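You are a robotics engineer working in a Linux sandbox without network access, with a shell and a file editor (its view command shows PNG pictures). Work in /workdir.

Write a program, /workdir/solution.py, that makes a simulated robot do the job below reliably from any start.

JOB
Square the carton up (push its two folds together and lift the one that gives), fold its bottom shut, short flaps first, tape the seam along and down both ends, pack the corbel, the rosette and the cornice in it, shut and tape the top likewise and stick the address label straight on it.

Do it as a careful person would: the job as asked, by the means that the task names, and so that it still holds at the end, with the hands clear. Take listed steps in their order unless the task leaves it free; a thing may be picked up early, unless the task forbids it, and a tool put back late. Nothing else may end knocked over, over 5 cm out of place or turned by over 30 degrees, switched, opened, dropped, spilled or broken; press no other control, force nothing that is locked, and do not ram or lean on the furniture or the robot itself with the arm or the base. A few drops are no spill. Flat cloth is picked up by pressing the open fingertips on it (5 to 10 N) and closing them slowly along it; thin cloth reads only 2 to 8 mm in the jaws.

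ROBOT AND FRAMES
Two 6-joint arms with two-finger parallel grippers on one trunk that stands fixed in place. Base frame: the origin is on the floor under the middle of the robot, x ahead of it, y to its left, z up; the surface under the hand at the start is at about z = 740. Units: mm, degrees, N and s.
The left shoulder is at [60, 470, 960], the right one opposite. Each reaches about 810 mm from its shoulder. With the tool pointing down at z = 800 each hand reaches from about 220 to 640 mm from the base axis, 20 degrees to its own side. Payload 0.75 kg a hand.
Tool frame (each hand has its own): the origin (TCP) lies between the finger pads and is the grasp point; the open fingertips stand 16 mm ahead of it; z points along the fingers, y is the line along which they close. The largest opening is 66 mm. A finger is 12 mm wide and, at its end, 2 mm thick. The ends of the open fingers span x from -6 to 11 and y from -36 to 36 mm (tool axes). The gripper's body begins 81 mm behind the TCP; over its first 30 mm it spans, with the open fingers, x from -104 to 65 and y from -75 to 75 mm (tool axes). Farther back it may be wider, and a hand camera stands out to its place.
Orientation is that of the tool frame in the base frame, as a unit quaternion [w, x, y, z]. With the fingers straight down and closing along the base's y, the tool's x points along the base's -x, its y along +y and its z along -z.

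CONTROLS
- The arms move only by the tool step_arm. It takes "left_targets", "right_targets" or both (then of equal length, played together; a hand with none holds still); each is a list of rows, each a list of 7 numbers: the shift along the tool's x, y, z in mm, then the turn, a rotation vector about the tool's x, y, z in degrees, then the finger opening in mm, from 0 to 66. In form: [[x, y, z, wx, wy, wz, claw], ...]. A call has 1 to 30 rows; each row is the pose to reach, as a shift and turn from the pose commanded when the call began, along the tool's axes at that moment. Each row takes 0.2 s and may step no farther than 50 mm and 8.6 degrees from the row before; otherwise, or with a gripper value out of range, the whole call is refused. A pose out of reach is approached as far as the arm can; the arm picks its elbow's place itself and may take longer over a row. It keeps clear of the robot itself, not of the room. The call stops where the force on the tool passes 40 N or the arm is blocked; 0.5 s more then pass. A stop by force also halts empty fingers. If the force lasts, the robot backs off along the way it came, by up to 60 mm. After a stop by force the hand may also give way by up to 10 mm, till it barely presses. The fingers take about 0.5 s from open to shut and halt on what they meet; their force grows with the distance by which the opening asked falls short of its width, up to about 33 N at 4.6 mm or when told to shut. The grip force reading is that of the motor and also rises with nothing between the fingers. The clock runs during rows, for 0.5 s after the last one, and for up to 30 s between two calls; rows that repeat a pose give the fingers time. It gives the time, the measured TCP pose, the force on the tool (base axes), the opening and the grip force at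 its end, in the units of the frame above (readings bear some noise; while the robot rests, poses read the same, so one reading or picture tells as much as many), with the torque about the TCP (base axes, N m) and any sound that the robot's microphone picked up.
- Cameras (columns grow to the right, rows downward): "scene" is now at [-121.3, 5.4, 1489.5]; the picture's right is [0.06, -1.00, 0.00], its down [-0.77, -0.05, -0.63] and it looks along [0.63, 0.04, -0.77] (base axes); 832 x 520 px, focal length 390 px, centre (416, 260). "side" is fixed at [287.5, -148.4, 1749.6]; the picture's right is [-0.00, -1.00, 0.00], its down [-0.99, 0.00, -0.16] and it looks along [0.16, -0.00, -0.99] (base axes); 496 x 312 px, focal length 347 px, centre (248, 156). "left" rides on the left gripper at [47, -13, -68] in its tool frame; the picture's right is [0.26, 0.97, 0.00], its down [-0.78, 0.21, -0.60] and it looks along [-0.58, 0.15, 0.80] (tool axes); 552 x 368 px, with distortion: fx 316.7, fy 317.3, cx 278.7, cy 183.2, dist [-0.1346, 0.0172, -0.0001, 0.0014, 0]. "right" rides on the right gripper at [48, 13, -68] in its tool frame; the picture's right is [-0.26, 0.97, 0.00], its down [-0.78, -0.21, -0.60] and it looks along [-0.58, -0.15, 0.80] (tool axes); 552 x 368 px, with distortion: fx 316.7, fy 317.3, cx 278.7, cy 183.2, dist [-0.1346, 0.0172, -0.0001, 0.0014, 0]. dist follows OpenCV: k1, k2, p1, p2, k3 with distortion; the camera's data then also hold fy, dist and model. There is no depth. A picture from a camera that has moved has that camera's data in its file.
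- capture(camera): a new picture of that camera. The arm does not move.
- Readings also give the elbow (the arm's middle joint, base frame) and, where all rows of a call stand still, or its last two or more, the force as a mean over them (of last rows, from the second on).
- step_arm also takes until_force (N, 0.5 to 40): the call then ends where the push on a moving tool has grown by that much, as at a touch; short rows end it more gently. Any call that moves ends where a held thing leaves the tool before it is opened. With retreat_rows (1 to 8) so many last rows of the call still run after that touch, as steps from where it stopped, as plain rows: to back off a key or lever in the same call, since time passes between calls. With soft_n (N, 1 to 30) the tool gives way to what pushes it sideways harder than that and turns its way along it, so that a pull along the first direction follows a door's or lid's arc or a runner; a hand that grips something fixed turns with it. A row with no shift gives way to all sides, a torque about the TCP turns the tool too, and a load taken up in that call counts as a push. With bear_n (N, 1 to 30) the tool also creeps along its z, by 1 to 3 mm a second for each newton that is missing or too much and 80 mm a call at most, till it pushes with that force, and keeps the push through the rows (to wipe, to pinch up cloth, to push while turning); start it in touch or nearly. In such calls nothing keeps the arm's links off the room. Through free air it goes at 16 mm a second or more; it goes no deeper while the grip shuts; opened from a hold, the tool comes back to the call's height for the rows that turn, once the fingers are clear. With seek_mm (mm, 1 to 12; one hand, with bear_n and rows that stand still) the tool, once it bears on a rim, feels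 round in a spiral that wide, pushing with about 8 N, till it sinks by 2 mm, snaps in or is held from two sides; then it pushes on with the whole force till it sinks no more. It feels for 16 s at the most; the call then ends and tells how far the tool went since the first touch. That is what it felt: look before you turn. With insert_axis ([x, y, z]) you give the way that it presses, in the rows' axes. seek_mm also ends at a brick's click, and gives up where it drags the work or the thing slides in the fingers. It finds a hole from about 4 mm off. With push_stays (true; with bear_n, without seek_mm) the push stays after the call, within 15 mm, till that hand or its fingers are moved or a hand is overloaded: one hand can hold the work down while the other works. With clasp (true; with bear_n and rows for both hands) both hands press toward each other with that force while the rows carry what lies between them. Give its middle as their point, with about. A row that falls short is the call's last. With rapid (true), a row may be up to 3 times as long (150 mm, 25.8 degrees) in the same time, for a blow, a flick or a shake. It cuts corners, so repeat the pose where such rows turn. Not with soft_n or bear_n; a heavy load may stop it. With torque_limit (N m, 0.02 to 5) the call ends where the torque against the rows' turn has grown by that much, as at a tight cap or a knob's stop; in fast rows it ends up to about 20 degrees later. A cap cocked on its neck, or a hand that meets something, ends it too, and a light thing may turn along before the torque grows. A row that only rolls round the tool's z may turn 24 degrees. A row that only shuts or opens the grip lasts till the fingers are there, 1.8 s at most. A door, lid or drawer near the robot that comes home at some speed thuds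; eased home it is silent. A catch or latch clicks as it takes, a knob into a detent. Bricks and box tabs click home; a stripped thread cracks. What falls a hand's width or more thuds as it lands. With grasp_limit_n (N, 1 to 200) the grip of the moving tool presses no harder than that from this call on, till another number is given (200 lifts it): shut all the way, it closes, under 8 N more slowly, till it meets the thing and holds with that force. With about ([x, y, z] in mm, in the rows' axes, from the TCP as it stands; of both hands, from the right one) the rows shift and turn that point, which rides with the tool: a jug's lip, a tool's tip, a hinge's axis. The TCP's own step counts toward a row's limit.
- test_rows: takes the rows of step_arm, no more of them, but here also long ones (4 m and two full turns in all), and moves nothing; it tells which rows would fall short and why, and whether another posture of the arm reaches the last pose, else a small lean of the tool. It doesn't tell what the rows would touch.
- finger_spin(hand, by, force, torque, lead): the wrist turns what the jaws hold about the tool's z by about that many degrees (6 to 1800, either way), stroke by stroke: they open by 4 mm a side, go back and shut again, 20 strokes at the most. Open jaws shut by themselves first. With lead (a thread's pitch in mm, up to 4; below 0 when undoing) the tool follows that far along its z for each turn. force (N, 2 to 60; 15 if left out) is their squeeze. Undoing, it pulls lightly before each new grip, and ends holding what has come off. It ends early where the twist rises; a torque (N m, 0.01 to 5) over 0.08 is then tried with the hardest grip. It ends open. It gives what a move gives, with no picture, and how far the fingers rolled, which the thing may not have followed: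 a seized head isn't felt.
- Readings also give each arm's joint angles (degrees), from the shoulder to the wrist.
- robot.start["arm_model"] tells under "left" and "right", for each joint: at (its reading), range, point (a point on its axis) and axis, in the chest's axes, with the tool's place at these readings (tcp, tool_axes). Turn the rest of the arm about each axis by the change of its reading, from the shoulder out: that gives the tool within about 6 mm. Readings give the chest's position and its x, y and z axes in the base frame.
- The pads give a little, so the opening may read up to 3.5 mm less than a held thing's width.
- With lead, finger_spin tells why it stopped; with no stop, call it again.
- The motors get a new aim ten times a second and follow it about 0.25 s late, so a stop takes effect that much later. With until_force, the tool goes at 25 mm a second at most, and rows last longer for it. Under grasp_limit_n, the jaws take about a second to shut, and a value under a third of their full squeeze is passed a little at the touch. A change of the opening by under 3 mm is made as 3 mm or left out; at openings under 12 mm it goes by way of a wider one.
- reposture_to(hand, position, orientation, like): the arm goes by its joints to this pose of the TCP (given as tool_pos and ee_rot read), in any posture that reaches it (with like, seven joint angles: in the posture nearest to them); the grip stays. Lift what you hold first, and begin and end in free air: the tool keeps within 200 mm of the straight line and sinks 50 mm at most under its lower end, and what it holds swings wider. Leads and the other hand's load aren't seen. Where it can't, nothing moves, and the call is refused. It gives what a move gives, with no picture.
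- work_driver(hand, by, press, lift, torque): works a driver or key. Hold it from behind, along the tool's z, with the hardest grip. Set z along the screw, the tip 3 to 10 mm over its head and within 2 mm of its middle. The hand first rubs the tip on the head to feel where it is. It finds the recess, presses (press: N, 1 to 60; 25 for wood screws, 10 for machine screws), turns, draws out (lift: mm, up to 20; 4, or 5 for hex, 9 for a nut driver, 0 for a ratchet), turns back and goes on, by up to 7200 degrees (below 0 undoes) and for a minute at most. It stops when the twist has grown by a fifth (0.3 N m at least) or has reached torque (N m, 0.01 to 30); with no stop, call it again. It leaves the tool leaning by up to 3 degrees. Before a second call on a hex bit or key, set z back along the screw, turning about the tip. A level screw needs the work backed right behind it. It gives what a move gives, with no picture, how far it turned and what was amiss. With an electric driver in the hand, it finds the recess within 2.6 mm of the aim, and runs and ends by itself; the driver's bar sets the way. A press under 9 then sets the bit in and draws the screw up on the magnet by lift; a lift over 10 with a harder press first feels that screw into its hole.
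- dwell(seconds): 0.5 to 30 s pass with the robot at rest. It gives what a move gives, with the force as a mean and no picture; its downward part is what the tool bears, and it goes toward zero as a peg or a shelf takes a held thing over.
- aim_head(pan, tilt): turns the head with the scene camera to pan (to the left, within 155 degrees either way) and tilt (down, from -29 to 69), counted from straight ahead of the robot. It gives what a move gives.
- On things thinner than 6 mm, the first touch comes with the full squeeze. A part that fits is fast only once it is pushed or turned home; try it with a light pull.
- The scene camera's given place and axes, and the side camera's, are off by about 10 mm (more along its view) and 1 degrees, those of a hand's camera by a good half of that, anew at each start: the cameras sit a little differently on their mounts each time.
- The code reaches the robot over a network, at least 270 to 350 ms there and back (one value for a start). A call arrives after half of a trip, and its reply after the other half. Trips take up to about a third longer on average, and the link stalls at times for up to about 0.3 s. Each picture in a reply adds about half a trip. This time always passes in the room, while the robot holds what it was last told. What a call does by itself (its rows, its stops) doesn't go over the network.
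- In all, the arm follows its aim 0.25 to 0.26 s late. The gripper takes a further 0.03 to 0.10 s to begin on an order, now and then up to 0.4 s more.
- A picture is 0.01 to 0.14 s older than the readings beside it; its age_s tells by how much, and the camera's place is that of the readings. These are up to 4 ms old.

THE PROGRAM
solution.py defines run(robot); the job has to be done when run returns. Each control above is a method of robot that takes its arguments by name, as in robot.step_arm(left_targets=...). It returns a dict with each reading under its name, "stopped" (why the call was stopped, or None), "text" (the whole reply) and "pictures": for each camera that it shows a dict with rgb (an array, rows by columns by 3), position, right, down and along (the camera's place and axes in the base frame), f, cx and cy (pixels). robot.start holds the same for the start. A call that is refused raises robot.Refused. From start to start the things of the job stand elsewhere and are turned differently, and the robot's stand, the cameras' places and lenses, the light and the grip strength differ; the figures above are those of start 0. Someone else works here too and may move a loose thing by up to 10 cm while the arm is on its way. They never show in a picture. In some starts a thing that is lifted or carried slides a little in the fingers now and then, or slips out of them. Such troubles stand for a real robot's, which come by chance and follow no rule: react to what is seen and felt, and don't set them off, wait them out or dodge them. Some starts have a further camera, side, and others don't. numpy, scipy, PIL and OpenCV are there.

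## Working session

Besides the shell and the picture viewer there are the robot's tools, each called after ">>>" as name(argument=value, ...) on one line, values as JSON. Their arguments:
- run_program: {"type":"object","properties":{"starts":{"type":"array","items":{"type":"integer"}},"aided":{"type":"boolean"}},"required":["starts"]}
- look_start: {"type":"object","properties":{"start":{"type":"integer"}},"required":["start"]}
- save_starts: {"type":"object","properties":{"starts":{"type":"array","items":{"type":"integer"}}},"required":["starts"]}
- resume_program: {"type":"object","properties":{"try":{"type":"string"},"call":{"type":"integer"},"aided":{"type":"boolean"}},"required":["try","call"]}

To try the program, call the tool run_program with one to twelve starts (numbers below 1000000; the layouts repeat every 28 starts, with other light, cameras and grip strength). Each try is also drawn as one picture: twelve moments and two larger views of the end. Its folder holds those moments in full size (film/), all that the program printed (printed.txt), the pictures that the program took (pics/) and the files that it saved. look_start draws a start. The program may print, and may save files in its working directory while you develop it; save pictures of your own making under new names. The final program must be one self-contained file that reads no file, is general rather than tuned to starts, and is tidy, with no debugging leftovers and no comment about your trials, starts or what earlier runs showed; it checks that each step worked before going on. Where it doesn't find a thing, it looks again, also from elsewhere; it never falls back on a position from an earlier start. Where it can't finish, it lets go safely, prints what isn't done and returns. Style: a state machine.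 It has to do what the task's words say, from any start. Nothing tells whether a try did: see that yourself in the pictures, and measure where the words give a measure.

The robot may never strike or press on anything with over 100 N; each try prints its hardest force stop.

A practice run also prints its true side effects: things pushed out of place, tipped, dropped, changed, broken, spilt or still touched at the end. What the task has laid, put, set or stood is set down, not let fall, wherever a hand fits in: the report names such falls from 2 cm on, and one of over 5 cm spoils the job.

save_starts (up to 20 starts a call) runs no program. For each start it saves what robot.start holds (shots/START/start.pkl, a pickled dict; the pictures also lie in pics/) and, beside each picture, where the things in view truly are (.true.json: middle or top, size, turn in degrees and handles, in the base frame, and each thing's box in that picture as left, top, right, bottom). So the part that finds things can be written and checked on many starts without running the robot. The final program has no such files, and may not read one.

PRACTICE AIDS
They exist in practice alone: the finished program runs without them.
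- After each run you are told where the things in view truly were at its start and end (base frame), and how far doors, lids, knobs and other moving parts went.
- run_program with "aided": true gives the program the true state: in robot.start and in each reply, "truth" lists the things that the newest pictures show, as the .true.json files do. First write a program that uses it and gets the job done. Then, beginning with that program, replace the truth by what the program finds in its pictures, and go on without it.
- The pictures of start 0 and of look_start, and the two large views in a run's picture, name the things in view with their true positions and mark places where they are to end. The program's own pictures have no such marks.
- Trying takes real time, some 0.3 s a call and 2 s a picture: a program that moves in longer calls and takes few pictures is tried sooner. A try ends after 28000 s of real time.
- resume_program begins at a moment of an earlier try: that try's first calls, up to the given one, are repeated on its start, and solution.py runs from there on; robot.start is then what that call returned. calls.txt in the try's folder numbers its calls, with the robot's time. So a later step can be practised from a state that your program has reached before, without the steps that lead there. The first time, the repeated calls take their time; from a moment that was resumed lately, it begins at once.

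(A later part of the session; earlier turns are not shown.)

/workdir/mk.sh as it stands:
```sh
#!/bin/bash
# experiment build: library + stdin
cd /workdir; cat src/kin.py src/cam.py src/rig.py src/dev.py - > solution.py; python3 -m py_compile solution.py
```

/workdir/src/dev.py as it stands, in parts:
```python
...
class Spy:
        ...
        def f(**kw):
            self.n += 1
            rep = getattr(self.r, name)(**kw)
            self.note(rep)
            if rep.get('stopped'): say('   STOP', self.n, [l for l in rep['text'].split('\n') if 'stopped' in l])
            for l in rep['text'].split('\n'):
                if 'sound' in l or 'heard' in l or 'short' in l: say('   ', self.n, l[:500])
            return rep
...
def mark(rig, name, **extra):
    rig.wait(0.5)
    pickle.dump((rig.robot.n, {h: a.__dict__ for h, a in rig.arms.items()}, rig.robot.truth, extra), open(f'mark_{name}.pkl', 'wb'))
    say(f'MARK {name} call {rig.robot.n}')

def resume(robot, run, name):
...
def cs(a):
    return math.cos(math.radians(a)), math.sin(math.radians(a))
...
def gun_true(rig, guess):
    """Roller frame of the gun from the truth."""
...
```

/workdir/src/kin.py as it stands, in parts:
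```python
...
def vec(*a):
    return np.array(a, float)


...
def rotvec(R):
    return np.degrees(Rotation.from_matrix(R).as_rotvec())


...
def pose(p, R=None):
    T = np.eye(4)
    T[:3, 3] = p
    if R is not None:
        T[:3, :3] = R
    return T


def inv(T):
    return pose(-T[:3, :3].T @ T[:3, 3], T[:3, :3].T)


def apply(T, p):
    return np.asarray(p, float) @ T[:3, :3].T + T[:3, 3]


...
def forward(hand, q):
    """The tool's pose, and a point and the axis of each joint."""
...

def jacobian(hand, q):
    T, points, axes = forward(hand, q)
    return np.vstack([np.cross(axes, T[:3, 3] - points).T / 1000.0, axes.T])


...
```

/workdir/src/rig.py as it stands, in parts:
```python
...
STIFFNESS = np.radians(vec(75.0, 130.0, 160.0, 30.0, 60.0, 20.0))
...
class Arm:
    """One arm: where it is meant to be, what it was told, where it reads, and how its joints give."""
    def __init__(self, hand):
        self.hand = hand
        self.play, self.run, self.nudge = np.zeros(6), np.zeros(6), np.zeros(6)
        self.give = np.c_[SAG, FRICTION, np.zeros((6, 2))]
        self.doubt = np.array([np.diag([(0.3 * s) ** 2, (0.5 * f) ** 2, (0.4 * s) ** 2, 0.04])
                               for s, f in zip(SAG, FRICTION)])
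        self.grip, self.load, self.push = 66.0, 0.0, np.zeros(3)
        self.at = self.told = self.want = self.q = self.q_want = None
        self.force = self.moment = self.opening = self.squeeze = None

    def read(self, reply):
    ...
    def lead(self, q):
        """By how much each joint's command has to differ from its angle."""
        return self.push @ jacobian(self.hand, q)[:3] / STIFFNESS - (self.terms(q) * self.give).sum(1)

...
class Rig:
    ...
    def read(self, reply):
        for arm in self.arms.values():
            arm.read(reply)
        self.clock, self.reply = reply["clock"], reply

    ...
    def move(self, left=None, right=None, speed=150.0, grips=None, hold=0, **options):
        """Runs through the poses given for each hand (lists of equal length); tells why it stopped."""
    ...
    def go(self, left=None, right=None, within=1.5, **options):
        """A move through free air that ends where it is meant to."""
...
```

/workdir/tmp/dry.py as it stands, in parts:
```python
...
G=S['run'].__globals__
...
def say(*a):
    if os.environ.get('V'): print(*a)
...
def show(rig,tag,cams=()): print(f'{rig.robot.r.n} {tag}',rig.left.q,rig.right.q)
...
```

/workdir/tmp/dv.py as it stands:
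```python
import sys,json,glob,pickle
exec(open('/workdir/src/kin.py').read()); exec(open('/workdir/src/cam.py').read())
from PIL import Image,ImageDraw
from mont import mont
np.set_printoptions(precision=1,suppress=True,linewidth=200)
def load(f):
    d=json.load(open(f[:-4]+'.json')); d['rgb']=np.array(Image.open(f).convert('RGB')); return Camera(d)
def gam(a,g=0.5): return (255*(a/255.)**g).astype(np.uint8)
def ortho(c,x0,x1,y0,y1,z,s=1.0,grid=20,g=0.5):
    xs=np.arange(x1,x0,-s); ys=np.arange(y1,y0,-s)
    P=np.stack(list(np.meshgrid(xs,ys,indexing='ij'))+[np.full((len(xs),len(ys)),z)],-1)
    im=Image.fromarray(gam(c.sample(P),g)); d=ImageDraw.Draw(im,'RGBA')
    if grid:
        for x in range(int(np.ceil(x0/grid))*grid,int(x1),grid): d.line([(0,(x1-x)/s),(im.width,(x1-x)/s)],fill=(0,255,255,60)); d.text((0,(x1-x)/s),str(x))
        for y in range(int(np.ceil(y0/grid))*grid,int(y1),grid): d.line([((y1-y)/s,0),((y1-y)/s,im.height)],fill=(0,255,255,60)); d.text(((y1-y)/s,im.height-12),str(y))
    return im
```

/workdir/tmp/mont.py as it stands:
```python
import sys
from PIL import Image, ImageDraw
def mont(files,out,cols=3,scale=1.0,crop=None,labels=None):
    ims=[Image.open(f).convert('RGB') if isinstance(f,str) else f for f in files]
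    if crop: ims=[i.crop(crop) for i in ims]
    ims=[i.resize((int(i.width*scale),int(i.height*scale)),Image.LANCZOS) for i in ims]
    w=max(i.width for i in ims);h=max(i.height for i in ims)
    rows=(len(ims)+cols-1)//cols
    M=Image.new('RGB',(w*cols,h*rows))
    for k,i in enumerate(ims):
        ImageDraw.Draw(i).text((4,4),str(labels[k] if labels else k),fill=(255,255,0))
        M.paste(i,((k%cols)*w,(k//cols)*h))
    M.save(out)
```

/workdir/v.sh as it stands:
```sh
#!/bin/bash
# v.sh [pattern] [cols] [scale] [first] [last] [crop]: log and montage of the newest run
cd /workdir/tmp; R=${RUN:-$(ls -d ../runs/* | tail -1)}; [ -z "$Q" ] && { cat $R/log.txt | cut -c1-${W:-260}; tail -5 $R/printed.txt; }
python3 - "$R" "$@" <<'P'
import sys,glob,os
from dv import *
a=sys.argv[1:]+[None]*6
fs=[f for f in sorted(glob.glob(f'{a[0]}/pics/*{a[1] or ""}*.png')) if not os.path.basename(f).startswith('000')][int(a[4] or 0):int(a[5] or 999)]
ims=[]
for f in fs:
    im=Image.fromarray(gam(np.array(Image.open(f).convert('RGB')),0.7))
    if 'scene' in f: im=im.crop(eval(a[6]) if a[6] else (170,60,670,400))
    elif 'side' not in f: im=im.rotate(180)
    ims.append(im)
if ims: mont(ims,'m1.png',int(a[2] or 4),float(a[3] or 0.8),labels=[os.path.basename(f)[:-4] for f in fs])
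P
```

View /workdir/tmp/m1.png

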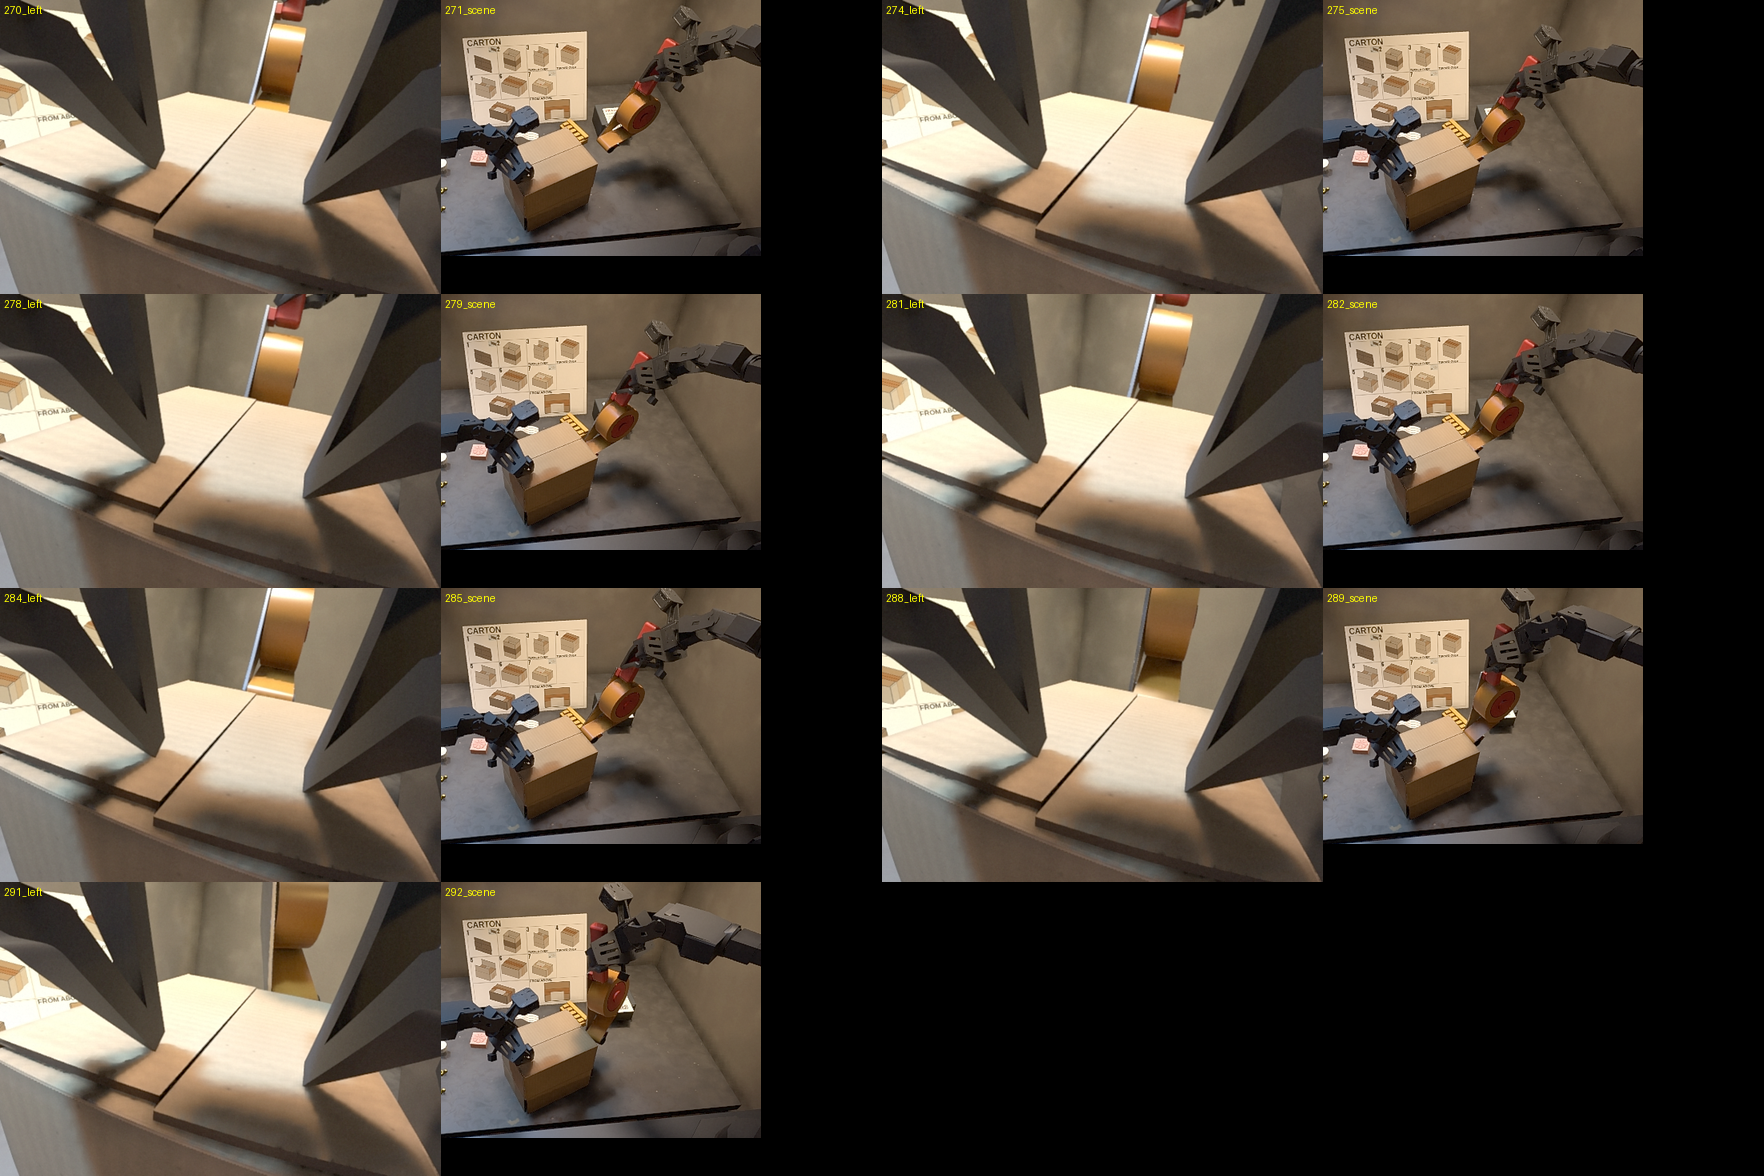

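```bash
cd /workdir && python3 - <<'E'
s=open('src/kin.py').read()
s=s.replace('''def jacobian(hand, q):
    T, points, axes = forward(hand, q)
    return np.vstack([np.cross(axes, T[:3, 3] - points).T / 1000.0, axes.T])''','''def jacobian(hand, q, point=(0.0, 0.0, 0.0)):
    T, points, axes = forward(hand, q)
    return np.vstack([np.cross(axes, apply(T, point) - points).T / 1000.0, axes.T])''')
open('src/kin.py','w').write(s)
s=open('src/rig.py').read()
s=s.replace("self.grip, self.load, self.push = 66.0, 0.0, np.zeros(3)","self.grip, self.load, self.push, self.point = 66.0, 0.0, np.zeros(3), np.zeros(3)")
s=s.replace("self.push @ jacobian(self.hand, q)[:3] / STIFFNESS","self.push @ jacobian(self.hand, q, self.point)[:3] / STIFFNESS")
open('src/rig.py','w').write(s)
E
cat > tmp/run.py <<'E'
def run(robot):
    rig,x=resume(robot,'035','before'); L,R=rig.left,rig.right
    K,h=x['K'],x['h']; Z=175; G=[x['G']]
    def gun(take=False):
        Gw,e=gun_true(rig,R.at@inv(G[0])); g=inv(Gw)@R.at; k=inv(K)@Gw
        say('   roller',k[:3,3],'psi',round(math.degrees(math.atan2(k[0,0],-k[2,0]))),'axis',k[:3,2].round(2).tolist(),'slip',rotvec(G[0][:3,:3].T@g[:3,:3]),'op',R.opening,'F',K[:3,:3].T@R.force,'M',(K[:3,:3].T@R.moment).round(2).tolist())
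    def kv(*a): return K[:3,:3]@vec(*a)
    def gp(s,z,psi,n=4):
        c,sn=cs(psi); a=vec(sn,0,-c); b=vec(c,0,sn)
        return K@pose(vec(s,n,z),np.c_[a,b,np.cross(a,b)])@G[0]
    R.point=inv(G[0])[:3,3]
    J=jacobian('right',R.q,R.point)[:3]; C=K[:3,:3].T@(J/np.radians(STIFFNESS/np.radians(1)*1.0)*np.radians(1))@J.T@K[:3,:3]
    say('compliance mm/N',(K[:3,:3].T@(J*np.radians(1/STIFFNESS))@J.T@K[:3,:3]*1000).round(1).tolist())
    rig.go(right=gp(138,Z-55,-20))
    R.push=kv(-3,0,0); rig.move(right=gp(121,Z-55,-20),speed=30,hold=2); show(rig,'touch',('scene',)); gun()
    rig.move(right=gp(121,Z-20,-20),speed=40); show(rig,'up1',('scene',)); gun()
    rig.move(right=gp(121,Z+25,-20),speed=40); show(rig,'up2',('left','scene')); gun()
    R.push=kv(-1,0,0); rig.move(right=gp(97,Z+22,-15),speed=40); show(rig,'over',('left','scene')); gun()
    R.push=kv(-1,0,-5); rig.move(right=[gp(95,Z+13,-15),gp(80,Z+13,-10)],speed=40); show(rig,'top1',('left','scene')); gun()
    rig.move(right=[gp(30,Z+13,-10)],speed=40); show(rig,'top2',('left','scene')); gun()
    mark(rig,'half',K=K,h=h,G=G[0],Z=Z)
    R.push=kv(0,0,0); rig.move(right=[gp(20,Z+45,-10)],speed=40); show(rig,'lift',('left','scene')); gun()
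    for psi in (-30,-45,-60):
        rig.move(right=[gp(20,Z+45,psi)],speed=60); show(rig,f'tilt{psi}',('left','scene')); gun()
    say(rig.reply['text'][-200:])
E
./mk.sh < tmp/run.py && python3 tmp/dry.py 035 before | cut -c1-200 | head -24
```

```text
2 touch [ 58.1  25.8  85.    6.1  37.6 -11.3] [ 15.1  -4.1 112.5  36.5  35.3 -23.5]
3 up1 [ 58.1  25.8  85.    6.1  37.6 -11.3] [ 15.1  -5.8 107.4  31.7  40.9 -17.4]
4 up2 [ 58.1  25.8  85.    6.1  37.6 -11.3] [ 15.1  -6.9  99.9  27.4  48.4 -11.4]
5 over [ 58.1  25.8  85.    6.1  37.6 -11.3] [24.2 -7.5 99.  14.3 46.3  1.1]
6 top1 [ 58.1  25.8  85.    6.1  37.6 -11.3] [32.3 -6.7 98.1  1.5 45.7 12.5]
7 top2 [ 58.1  25.8  85.    6.1  37.6 -11.3] [40.7 -4.5 95.7 -6.4 46.3 24.2]
9 lift [ 58.1  25.8  85.    6.1  37.6 -11.3] [42.3 -3.7 88.6 -7.2 52.6 25.3]
10 tilt-30 [ 58.1  25.8  85.    6.1  37.6 -11.3] [ 23.9  -7.3 102.3  31.8  43.2  -2.5]
11 tilt-45 [ 58.1  25.8  85.    6.1  37.6 -11.3] [ 12.3  -4.1 110.7  61.7  46.6 -26.7]
12 tilt-60 [ 58.1  25.8  85.    6.1  37.6 -11.3] [  4.4   3.8 116.8  83.   56.1 -44.2]
time 22
```

>>> resume_program(try="runs/035_start15", call=231, aided=true)

```text
start 15: the program ran to its end; ended at 402 s after 31 calls; force stops 0; side effects: sample carton back bottom is still touched; sample carton front bottom is still touched; carton taper is still touched; picture: runs/036_start15/film.png
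truly, at the start (base frame, mm): corbel middle [631.0, -51.0, 765.0], turned -94.0 degrees; carton inside top [398.0, -140.0, 818.0], turned -90.0 degrees; rosette middle [560.0, 111.0, 751.0], turned -10.0 degrees; cornice middle [644.0, -221.0, 757.0], turned -154.0 degrees; address label middle [635.0, -365.0, 815.0], turned -90.0 degrees; mould stock middle [485.0, 760.0, 811.0], turned -90.0 degrees; mould slipper middle [405.0, 560.0, 800.0], turned -90.0 degrees; zinc cornice profile middle [485.0, 820.0, 794.0], turned -90.0 degrees; carton back bottom flap middle [354.0, -290.0, 751.0], turned to 0.0 degrees (shut 90.0, open 0.0); carton back wall middle [440.0, -290.0, 751.0], turned to 178.0 degrees (shut 90.0, open 0.0); packing piece middle [420.0, 880.0, 805.0], turned -90.0 degrees; carton back top flap middle [526.0, -290.0, 751.0], turned to 0.0 degrees (shut 90.0, open 0.0); red tape gun middle [449.0, -521.0, 769.0], turned 2.0 degrees; carton front bottom flap middle [354.0, -140.0, 742.0], turned to 0.0 degrees (shut 90.0, open 0.0); red pillar middle [455.0, 360.0, 784.0], turned -90.0 degrees; carton left bottom flap middle [358.0, -110.0, 748.0], turned to 0.0 degrees (shut 90.0, open 0.0)
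truly, at the end (base frame, mm): carton middle [461.0, -64.0, 864.0], turned 113.0 degrees; corbel middle [631.0, -51.0, 765.0], turned -94.0 degrees; carton inside top [390.0, -94.0, 906.0], turned 113.0 degrees; rosette middle [560.0, 111.0, 751.0], turned -10.0 degrees; cornice middle [644.0, -221.0, 757.0], turned -154.0 degrees; address label middle [635.0, -365.0, 815.0], turned -90.0 degrees; carton right bottom flap middle [360.0, -28.0, 904.0], turned to 96.0 degrees (shut 90.0, open 0.0); carton right wall middle [347.0, 8.0, 864.0], turned to 87.4 degrees (shut 90.0, open 0.0); carton back bottom flap middle [352.0, -102.0, 912.0], turned to 90.5 degrees (shut 90.0, open 0.0); red tape gun middle [439.0, -242.0, 986.0], turned 114.0 degrees; carton front bottom flap middle [425.0, -79.0, 912.0], turned to 90.4 degrees (shut 90.0, open 0.0); carton back wall middle [316.0, -117.0, 864.0], turned to 92.6 degrees (shut 90.0, open 0.0); carton left bottom flap middle [417.0, -153.0, 907.0], turned to 91.8 degrees (shut 90.0, open 0.0); carton right top flap middle [347.0, 8.0, 781.0], turned to -0.0 degrees (shut 90.0, open 0.0); carton back top flap middle [316.0, -117.0, 778.0], turned to -0.6 degrees (shut 90.0, open 0.0); brass wing nut middle [370.0, 228.0, 750.0], turned -90.0 degrees
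truly, parts that move: carton back bottom flap turns from 90 (shut) to 0 (open) degrees: 0 at the start, 0 to 90.5 on the way, 90.5 at the end; carton back wall turns from 90 (shut) to 0 (open) degrees: 178 at the start, 92.6 to 178 on the way, 92.6 at the end; carton back top flap turns from 90 (shut) to 0 (open) degrees: 0 at the start, -0.6 to 0 on the way, -0.6 at the end; carton front bottom flap turns from 90 (shut) to 0 (open) degrees: 0 at the start, 0 to 90.4 on the way, 90.4 at the end; carton left bottom flap turns from 90 (shut) to 0 (open) degrees: 0 at the start, 0 to 91.8 on the way, 91.8 at the end; carton right bottom flap turns from 90 (shut) to 0 (open) degrees: 96.3 at the start, 96 to 96.3 on the way, 96 at the end; carton right wall turns from 90 (shut) to 0 (open) degrees: 87.4 at the start, 87.4 to 87.4 on the way, 87.4 at the end; carton right top flap turns from 90 (shut) to 0 (open) degrees: -0 at the start, -0 to -0 on the way, -0 at the end
```

```bash
cd /workdir && W=200 ./v.sh "" 4 0.8 2 40 "(300,40,700,360)" | sed 's/ t\[.*|/ |/'
```

```text
compliance mm/N [[6.0, 0.7, -1.3], [0.7, 3.1, 2.2], [-1.3, 2.2, 3.5]]
#235 touch: c[460, -63, 864] y113.0 t90 L=87? B=93 R=87 b[92 96 90 90 ] | l e[ 1  2 -1] F[-4  7 24] r e[ 0 -3  4] F[13 -2 -3]
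   roller [123.7  -7.7 117.1] psi -19 axis [0.02, -1.0, -0.02] slip [-0.4  0.3  0.9] op 21.6 F [ 7.2 11.  -3.2] M [-0.19, -0.5, 0.22]
#237 up1: c[460, -63, 864] y113.0 t90 L=87? B=93 R=87 b[92 96 90 90 ] | l e[ 1  2 -1] F[-4  8 25] r e[ 0 -2  1] F[  6  -3 -10]
   roller [122.8  -7.3 150.1] psi -19 axis [0.02, -1.0, -0.02] slip [-0.1  0.2  1. ] op 21.6 F [  5.    3.9 -10.1] M [0.29, -0.65, -0.15]
#240 up2: c[460, -63, 864] y113.0 t90 L=87? B=93 R=87 b[92 96 90 90 ] | l e[ 1  2 -1] F[-4  6 24] r e[-7 12  2] F[ 3  2 -9]
   roller [ 98.4  -7.4 202.6] psi -22 axis [0.01, -1.0, -0.02] slip [-0.3  1.   0.6] op 21.6 F [-0.4  3.4 -8.6] M [0.3, -0.01, -0.16]
#243 over: c[460, -64, 864] y113.0 t90 L=87? B=93 R=87 b[92 96 90 90 ] | l e[ 1  2 -1] F[-4  6 23] r e[-2  1  3] F[ 2  0 -8]
   roller [ 88.3  -1.6 199.8] psi -17 axis [-0.04, -1.0, -0.02] slip [-1.3  1.5 -1.8] op 21.6 F [ 0.3  1.9 -8. ] M [-0.26, 0.06, 0.07]
    244 heard: rip
#246 top1: c[460, -64, 864] y113.0 t90 L=87? B=93 R=87 b[92 96 90 90 ] | l e[ 2  2 -1] F[-3  5 24] r e[-2  1 -2] F[-5 -6 -2]
   roller [ 66.5 -14.1 186.8] psi -13 axis [0.06, -1.0, 0.0] slip [ 4.2 -0.7  2.1] op 21.6 F [ 3.  -7.1 -1.5] M [0.24, 0.52, 0.02]
    247 heard: rip
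#249 top2: c[460, -64, 864] y113.0 t90 L=87? B=93 R=87 b[92 96 90 90 ] | l e[ 2  2 -1] F[-4  6 23] r e[-2  1 -2] F[-5 -6 -3]
   roller [ 18.7 -23.8 186.1] psi -13 axis [0.18, -0.98, 0.0] slip [ 8.3 -1.8  6.9] op 21.6 F [ 3.8 -6.7 -2.9] M [0.19, 0.45, 0.08]
MARK half call 250
#253 lift: c[460, -64, 864] y113.0 t90 L=87? B=93 R=87 b[92 96 90 90 ] | l e[ 2  2 -1] F[-3  6 24] r e[-2 -2  6] F[-5 -6 -8]
   roller [ 12.4  11.1 226.2] psi -12 axis [-0.22, -0.97, -0.02] slip [ -6.8   3.1 -10.4] op 21.6 F [ 3.5 -7.1 -8.4] M [0.19, 0.12, 0.04]
#256 tilt-30: c[460, -64, 864] y113.0 t90 L=87? B=93 R=87 b[92 96 90 90 ] | l e[ 2  2 -1] F[-3  5 26] r e[ 1 -2  3] F[10  5 -1]
   roller [ 16.4  -5.9 220.5] psi -31 axis [0.01, -1.0, -0.02] slip [ 1.4  0.2 -0.5] op 21.6 F [-0.4 10.8 -1.2] M [-0.21, -0.17, 0.17]
#259 tilt-45: c[461, -64, 864] y113.0 t90 L=87? B=93 R=87 b[92 96 90 90 ] | l e[ 2  2 -1] F[-3  5 24] r e[-2  0  2] F[-1  1  0]
   roller [ 14.2 -10.5 218.5] psi -45 axis [0.0, -1.0, 0.0] slip [ 0.5 -0.1 -1.6] op 21.6 F [-0.8 -0.3 -0.1] M [0.13, -0.35, -0.21]
#262 tilt-60: c[461, -64, 864] y113.0 t90 L=87? B=93 R=87 b[92 96 90 90 ] | l e[ 2  2 -1] F[-4  4 25] r e[-3 -1  3] F[-1  0  2]
   roller [ 14.7 -14.2 218.6] psi -60 axis [0.02, -1.0, -0.0] slip [ 0.5 -0.6 -0.9] op 21.6 F [-0.2 -0.6  2.4] M [-0.04, -0.37, -0.15]
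 of: [220.0, -130.0]
chest position: [-0.4, -0.1, 959.9]
chest axes: [[1.0, 0.0, 0.0003], [0.0, 1.0, -0.0001], [-0.0003, 0.0001, 1.0]]
head pan, tilt: [-5.1, 50.1]
stops so far: 1, the hardest at 40 N
```

View /workdir/tmp/m1.png

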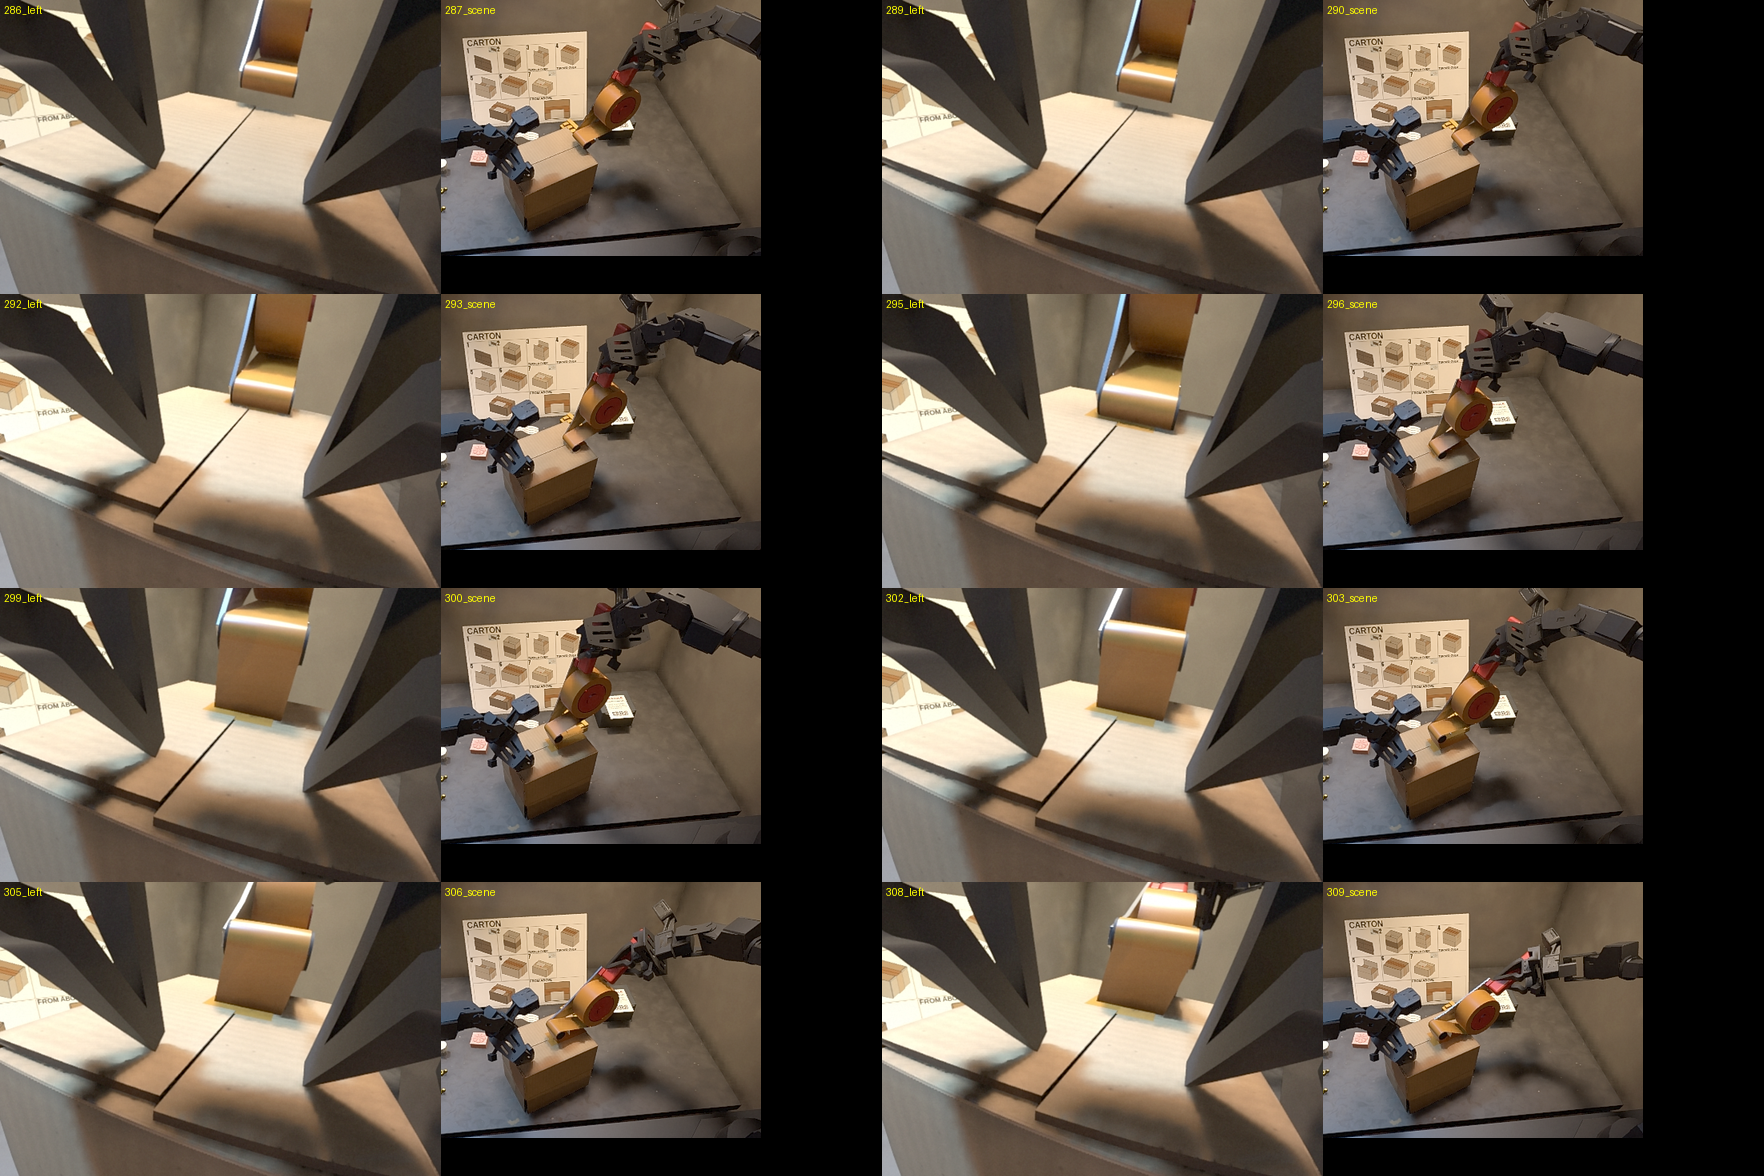

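```bash
cd /workdir/tmp && python3 - <<'E'
from dv import *
fs=[f'../runs/036_start15/pics/{n}_scene.png' for n in (296,300,303,306,309)]
fs=sorted(glob.glob('../runs/036_start15/pics/2[78]*_scene.png'))[:1]+fs
ims=[Image.fromarray(gam(np.array(Image.open(f).convert('RGB')),0.7)).crop((400,140,550,260)).resize((600,480),Image.BICUBIC) for f in fs]
mont(ims,'m1.png',3,1,labels=[f[-14:-10] for f in fs])
E
```

```text
(no output)
```

View /workdir/tmp/m1.png

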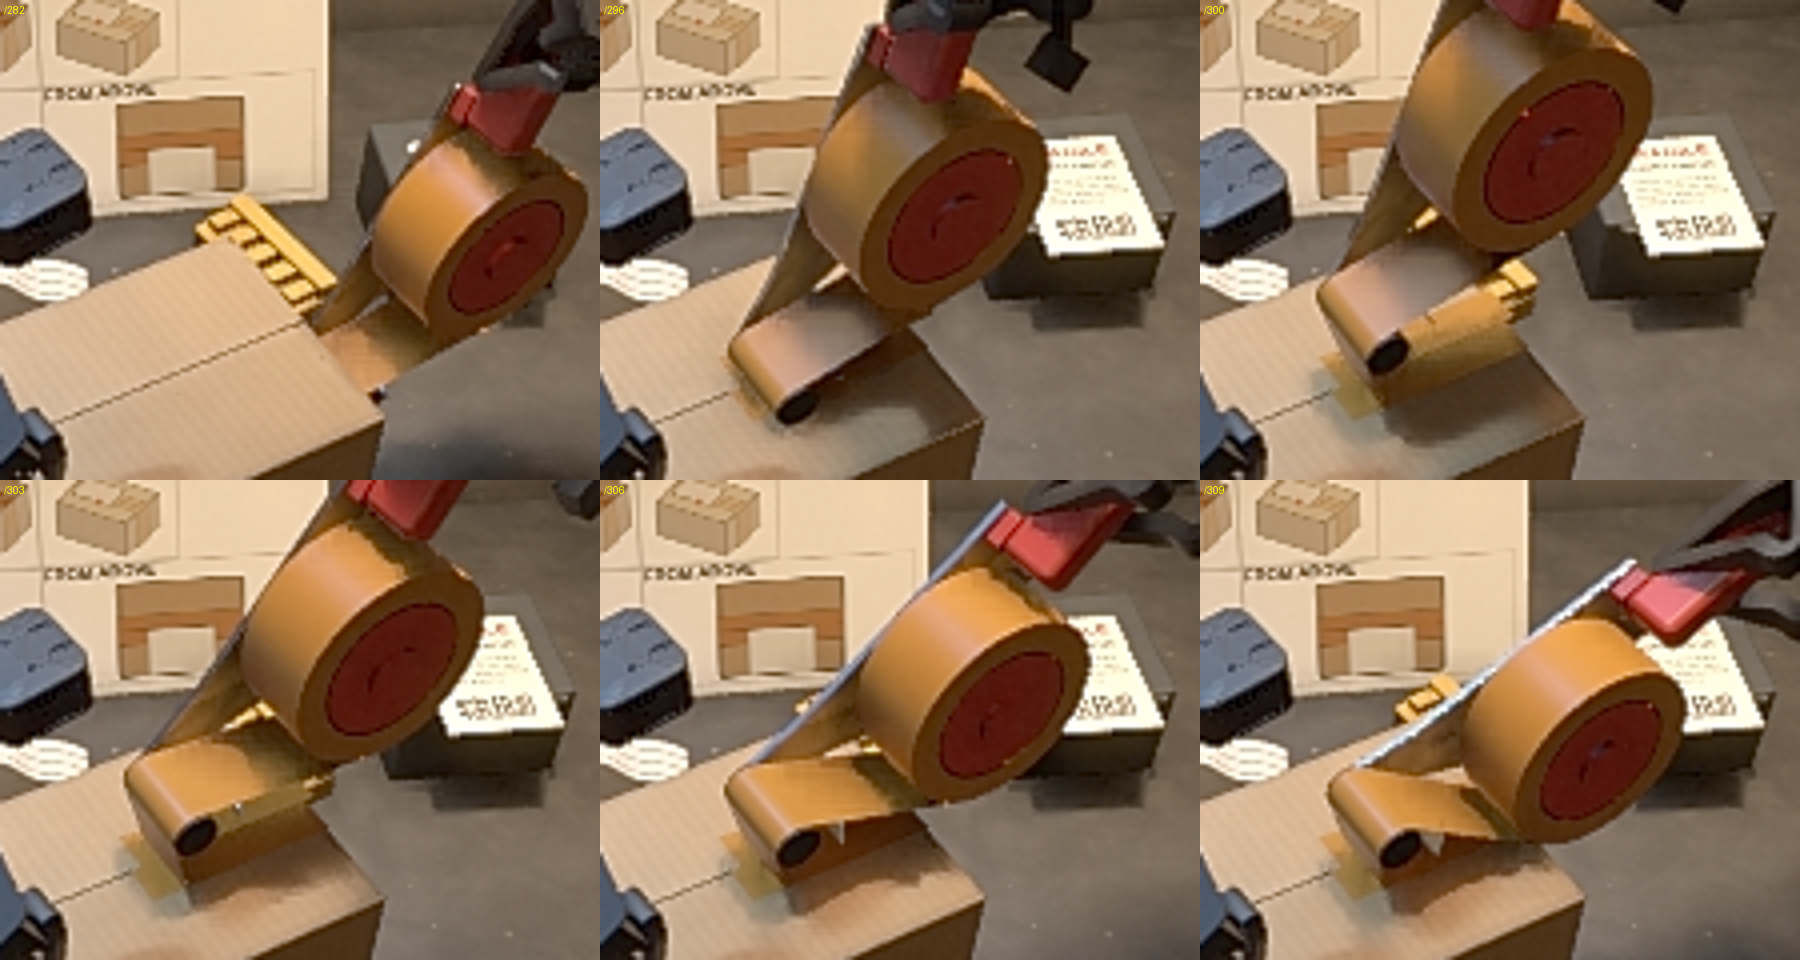

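```bash
cd /workdir
python3 - <<'E'
s=open('tmp/run.py').read()
i=s.index("    J=jacobian")
s=s[:i]+'''    rig.go(right=gp(140,Z-75,-45))
    for k,F in enumerate((2,3,4,5.5)):
        R.push=kv(-F,0,0); rig.move(right=gp(121,Z-75+15*k,-45),speed=30,hold=2)
        rig.move(right=gp(121,Z-60+15*k,-45),speed=30); show(rig,f'wall{F}',('scene',)); gun()
    R.push=kv(-2,0,0); rig.move(right=gp(121,Z+22,-45),speed=40); show(rig,'up2',('left','scene')); gun()
    R.push=kv(0,0,0); rig.move(right=gp(100,Z+20,-25),speed=60); show(rig,'over',('left','scene')); gun()
    for k,F in enumerate((1.5,3,4.5)):
        R.push=kv(0,0,-F); rig.move(right=[gp(100-25*k,Z+13,-20),gp(75-25*k,Z+13,-20)],speed=40); show(rig,f'top{F}',('scene',)); gun()
    mark(rig,'half',K=K,h=h,G=G[0],Z=Z)
    for psi in (-35,-50,-60):
        rig.move(right=[gp(25,Z+14,psi)],speed=60); show(rig,f'tilt{psi}',('scene',)); gun()
    R.push=kv(0,0,0); rig.move(right=[gp(-5,Z+28,-65)],speed=60); show(rig,f'pull',('left','scene',)); gun()
    rig.move(right=[gp(0,Z+70,-50)],speed=60); show(rig,f'off',('left','scene',)); gun()
'''
open('tmp/run.py','w').write(s)
E
./mk.sh < tmp/run.py && python3 tmp/dry.py 035 before | grep -v '^[0-9]' | cut -c1-200 | head -24
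```

```text
time 35
```

>>> resume_program(try="runs/035_start15", call=231, aided=true)

```text
start 15: the program ran to its end; ended at 414 s after 39 calls; force stops 0; side effects: sample carton back bottom is still touched; sample carton front bottom is still touched; carton taper is still touched; picture: runs/037_start15/film.png
truly, at the start (base frame, mm): corbel middle [631.0, -51.0, 765.0], turned -94.0 degrees; carton inside top [398.0, -140.0, 818.0], turned -90.0 degrees; rosette middle [560.0, 111.0, 751.0], turned -10.0 degrees; cornice middle [644.0, -221.0, 757.0], turned -154.0 degrees; address label middle [635.0, -365.0, 815.0], turned -90.0 degrees; mould stock middle [485.0, 760.0, 811.0], turned -90.0 degrees; mould slipper middle [405.0, 560.0, 800.0], turned -90.0 degrees; zinc cornice profile middle [485.0, 820.0, 794.0], turned -90.0 degrees; carton back bottom flap middle [354.0, -290.0, 751.0], turned to 0.0 degrees (shut 90.0, open 0.0); carton back wall middle [440.0, -290.0, 751.0], turned to 178.0 degrees (shut 90.0, open 0.0); packing piece middle [420.0, 880.0, 805.0], turned -90.0 degrees; carton back top flap middle [526.0, -290.0, 751.0], turned to 0.0 degrees (shut 90.0, open 0.0); red tape gun middle [449.0, -521.0, 769.0], turned 2.0 degrees; carton front bottom flap middle [354.0, -140.0, 742.0], turned to 0.0 degrees (shut 90.0, open 0.0); red pillar middle [455.0, 360.0, 784.0], turned -90.0 degrees; carton left bottom flap middle [358.0, -110.0, 748.0], turned to 0.0 degrees (shut 90.0, open 0.0)
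truly, at the end (base frame, mm): carton middle [461.0, -63.0, 864.0], turned 113.0 degrees; corbel middle [631.0, -51.0, 765.0], turned -94.0 degrees; carton inside top [390.0, -93.0, 906.0], turned 113.0 degrees; rosette middle [560.0, 111.0, 751.0], turned -10.0 degrees; cornice middle [644.0, -221.0, 757.0], turned -154.0 degrees; address label middle [635.0, -365.0, 815.0], turned -90.0 degrees; carton right bottom flap middle [361.0, -27.0, 905.0], turned to 94.3 degrees (shut 90.0, open 0.0); carton right wall middle [347.0, 8.0, 864.0], turned to 87.5 degrees (shut 90.0, open 0.0); carton back bottom flap middle [352.0, -102.0, 912.0], turned to 90.4 degrees (shut 90.0, open 0.0); red tape gun middle [431.0, -222.0, 1036.0], turned 116.0 degrees; carton front bottom flap middle [426.0, -78.0, 912.0], turned to 90.5 degrees (shut 90.0, open 0.0); carton back wall middle [317.0, -117.0, 864.0], turned to 92.5 degrees (shut 90.0, open 0.0); carton left bottom flap middle [417.0, -153.0, 904.0], turned to 96.4 degrees (shut 90.0, open 0.0); carton right top flap middle [348.0, 8.0, 781.0], turned to -0.0 degrees (shut 90.0, open 0.0); carton back top flap middle [316.0, -117.0, 778.0], turned to -0.9 degrees (shut 90.0, open 0.0); brass wing nut middle [370.0, 228.0, 750.0], turned -90.0 degrees
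truly, parts that move: carton back bottom flap turns from 90 (shut) to 0 (open) degrees: 0 at the start, 0 to 90.5 on the way, 90.4 at the end; carton back wall turns from 90 (shut) to 0 (open) degrees: 178 at the start, 92.5 to 178 on the way, 92.5 at the end; carton back top flap turns from 90 (shut) to 0 (open) degrees: 0 at the start, -0.9 to 0 on the way, -0.9 at the end; carton front bottom flap turns from 90 (shut) to 0 (open) degrees: 0 at the start, 0 to 90.5 on the way, 90.5 at the end; carton left bottom flap turns from 90 (shut) to 0 (open) degrees: 0 at the start, 0 to 96.4 on the way, 96.4 at the end; carton right bottom flap turns from 90 (shut) to 0 (open) degrees: 96.1 at the start, 94.3 to 96.1 on the way, 94.3 at the end; carton right wall turns from 90 (shut) to 0 (open) degrees: 87.4 at the start, 87.4 to 87.5 on the way, 87.5 at the end; carton right top flap turns from 90 (shut) to 0 (open) degrees: -0 at the start, -0 to -0 on the way, -0 at the end
```

```bash
cd /workdir && W=200 ./v.sh "scene" 5 1.8 3 40 "(390,120,590,280)" | sed 's/ c\[.*|/ |/'
```

```text
#236 wall2: | l e[ 1  2 -1] F[-4  8 25] r e[ 1 -5 -2] F[  4  -4 -11]
   roller [123.1  -8.3 104.7] psi -44 axis [0.01, -1.0, -0.02] slip [-0.5  0.3  0.2] op 21.6 F [  4.9   2.5 -11.1] M [0.07, -0.76, -0.25]
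#239 wall3: | l e[ 1  2 -1] F[-3  6 25] r e[ 0 -4 -2] F[  5  -4 -12]
   roller [123.5 -10.6 118.1] psi -43 axis [0.02, -1.0, -0.02] slip [-0.9  0.2  0.6] op 21.8 F [  5.    2.9 -11.7] M [0.14, -0.86, -0.3]
    241 heard: rip
#242 wall4: | l e[ 1  2 -1] F[-4  7 25] r e[-1 -2  0] F[  4  -3 -12]
   roller [123.5 -10.5 132.3] psi -42 axis [0.02, -1.0, -0.02] slip [-1.3  0.1  1.6] op 21.8 F [  4.6   2.5 -12.1] M [0.17, -0.93, -0.33]
    244 heard: rip
#245 wall5.5: | l e[ 1  2 -1] F[-4  7 24] r e[-2  0  0] F[  5  -4 -11]
   roller [123.5  -9.  142.3] psi -40 axis [-0.0, -1.0, -0.0] slip [-4.2  0.7  1.6] op 22.4 F [  5.5   3.1 -11.1] M [0.15, -0.97, -0.25]
#248 up2: | l e[ 1  2 -1] F[-2  4 24] r e[-5  6 -2] F[  2   0 -11]
   roller [108.2 -11.4 190.8] psi -45 axis [0.01, -1.0, -0.0] slip [-0.7  0.3  1.1] op 21.8 F [  0.8   2.2 -11.1] M [0.19, -0.24, -0.25]
#251 over: | l e[ 2  2 -1] F[-3  6 24] r e[-1 -3  2] F[ 4  0 -8]
   roller [100.2  -4.  191.1] psi -25 axis [-0.02, -1.0, -0.02] slip [-1.   1.   0.1] op 21.6 F [ 1.6  4.1 -7.9] M [-0.17, 0.05, 0.15]
#253 top1.5: | l e[ 2  2 -1] F[-2  5 24] r e[ 0 -2  3] F[ 7  2 -2]
   roller [ 71.5  -5.  187.2] psi -21 axis [-0.0, -1.0, -0.02] slip [0.8 0.4 0.1] op 21.6 F [ 1.1  7.6 -1.6] M [-0.29, 0.17, 0.14]
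#255 top3: | l e[ 2  2 -1] F[-4  6 24] r e[-1 -4  3] F[-6 -4 -5]
   roller [ 47.6  -6.8 187.4] psi -21 axis [-0.0, -1.0, -0.02] slip [1.1 0.9 0. ] op 21.6 F [ 1.3 -7.5 -5.2] M [-0.33, 0.15, 0.13]
    256 heard: snap, rip
#257 top4.5: | l e[ 2  2 -1] F[-2  5 25] r e[ 1 -4 -1] F[-6 -5  1]
   roller [ 19.3  -4.8 185.8] psi -22 axis [-0.03, -1.0, -0.0] slip [ 1.   0.5 -1.3] op 21.6 F [ 2.4 -7.   1.1] M [-0.33, 0.5, 0.1]
MARK half call 258
#260 tilt-35: | l e[ 2  2 -1] F[-4  5 24] r e[ 0 -3 -3] F[0 1 4]
   roller [ 18.8  -6.5 185.7] psi -37 axis [-0.02, -1.0, 0.0] slip [ 1.9  0.8 -1.1] op 21.8 F [-1.2  0.7  3.9] M [0.28, 0.48, -0.24]
#262 tilt-50: | l e[ 2  2 -1] F[-3  5 24] r e[  9 -15   6] F[ 3 -4 12]
   roller [ 31.4   1.2 197.5] psi -52 axis [-0.05, -1.0, 0.02] slip [ 0.9 -0.2 -2.2] op 21.8 F [ 4.5  0.9 12.3] M [-0.02, 0.46, -0.15]
#264 tilt-60: | l e[ 2  2 -1] F[-3  6 24] r e[ 15 -25   7] F[ 6 -9 14]
   roller [ 40.9   2.  214.1] psi -67 axis [-0.05, -1.0, 0.04] slip [ 4.1 -2.3 -4.5] op 22.9 F [11.2  2.2 13.8] M [-0.04, 0.6, -0.16]
#267 pull: | l e[ 2  2 -1] F[-3  7 25] r e[ 22 -38  16] F[  6 -13  11]
   roller [ 30.7   6.5 222.3] psi -67 axis [-0.05, -1.0, 0.02] slip [-0.  -4.  -1.8] op 21.6 F [14.1  0.5 11. ] M [-0.22, -0.31, -0.05]
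#270 off: | l e[ 2  2 -1] F[-3  5 24] r e[ 0 -4  1] F[  2   0 -10]
   roller [  0.8 -16.6 242.3] psi -49 axis [0.02, -1.0, 0.04] slip [-1.1 -2.5 -0.6] op 21.6 F [ 1.   1.6 -9.5] M [-0.01, -0.02, 0.26]
```

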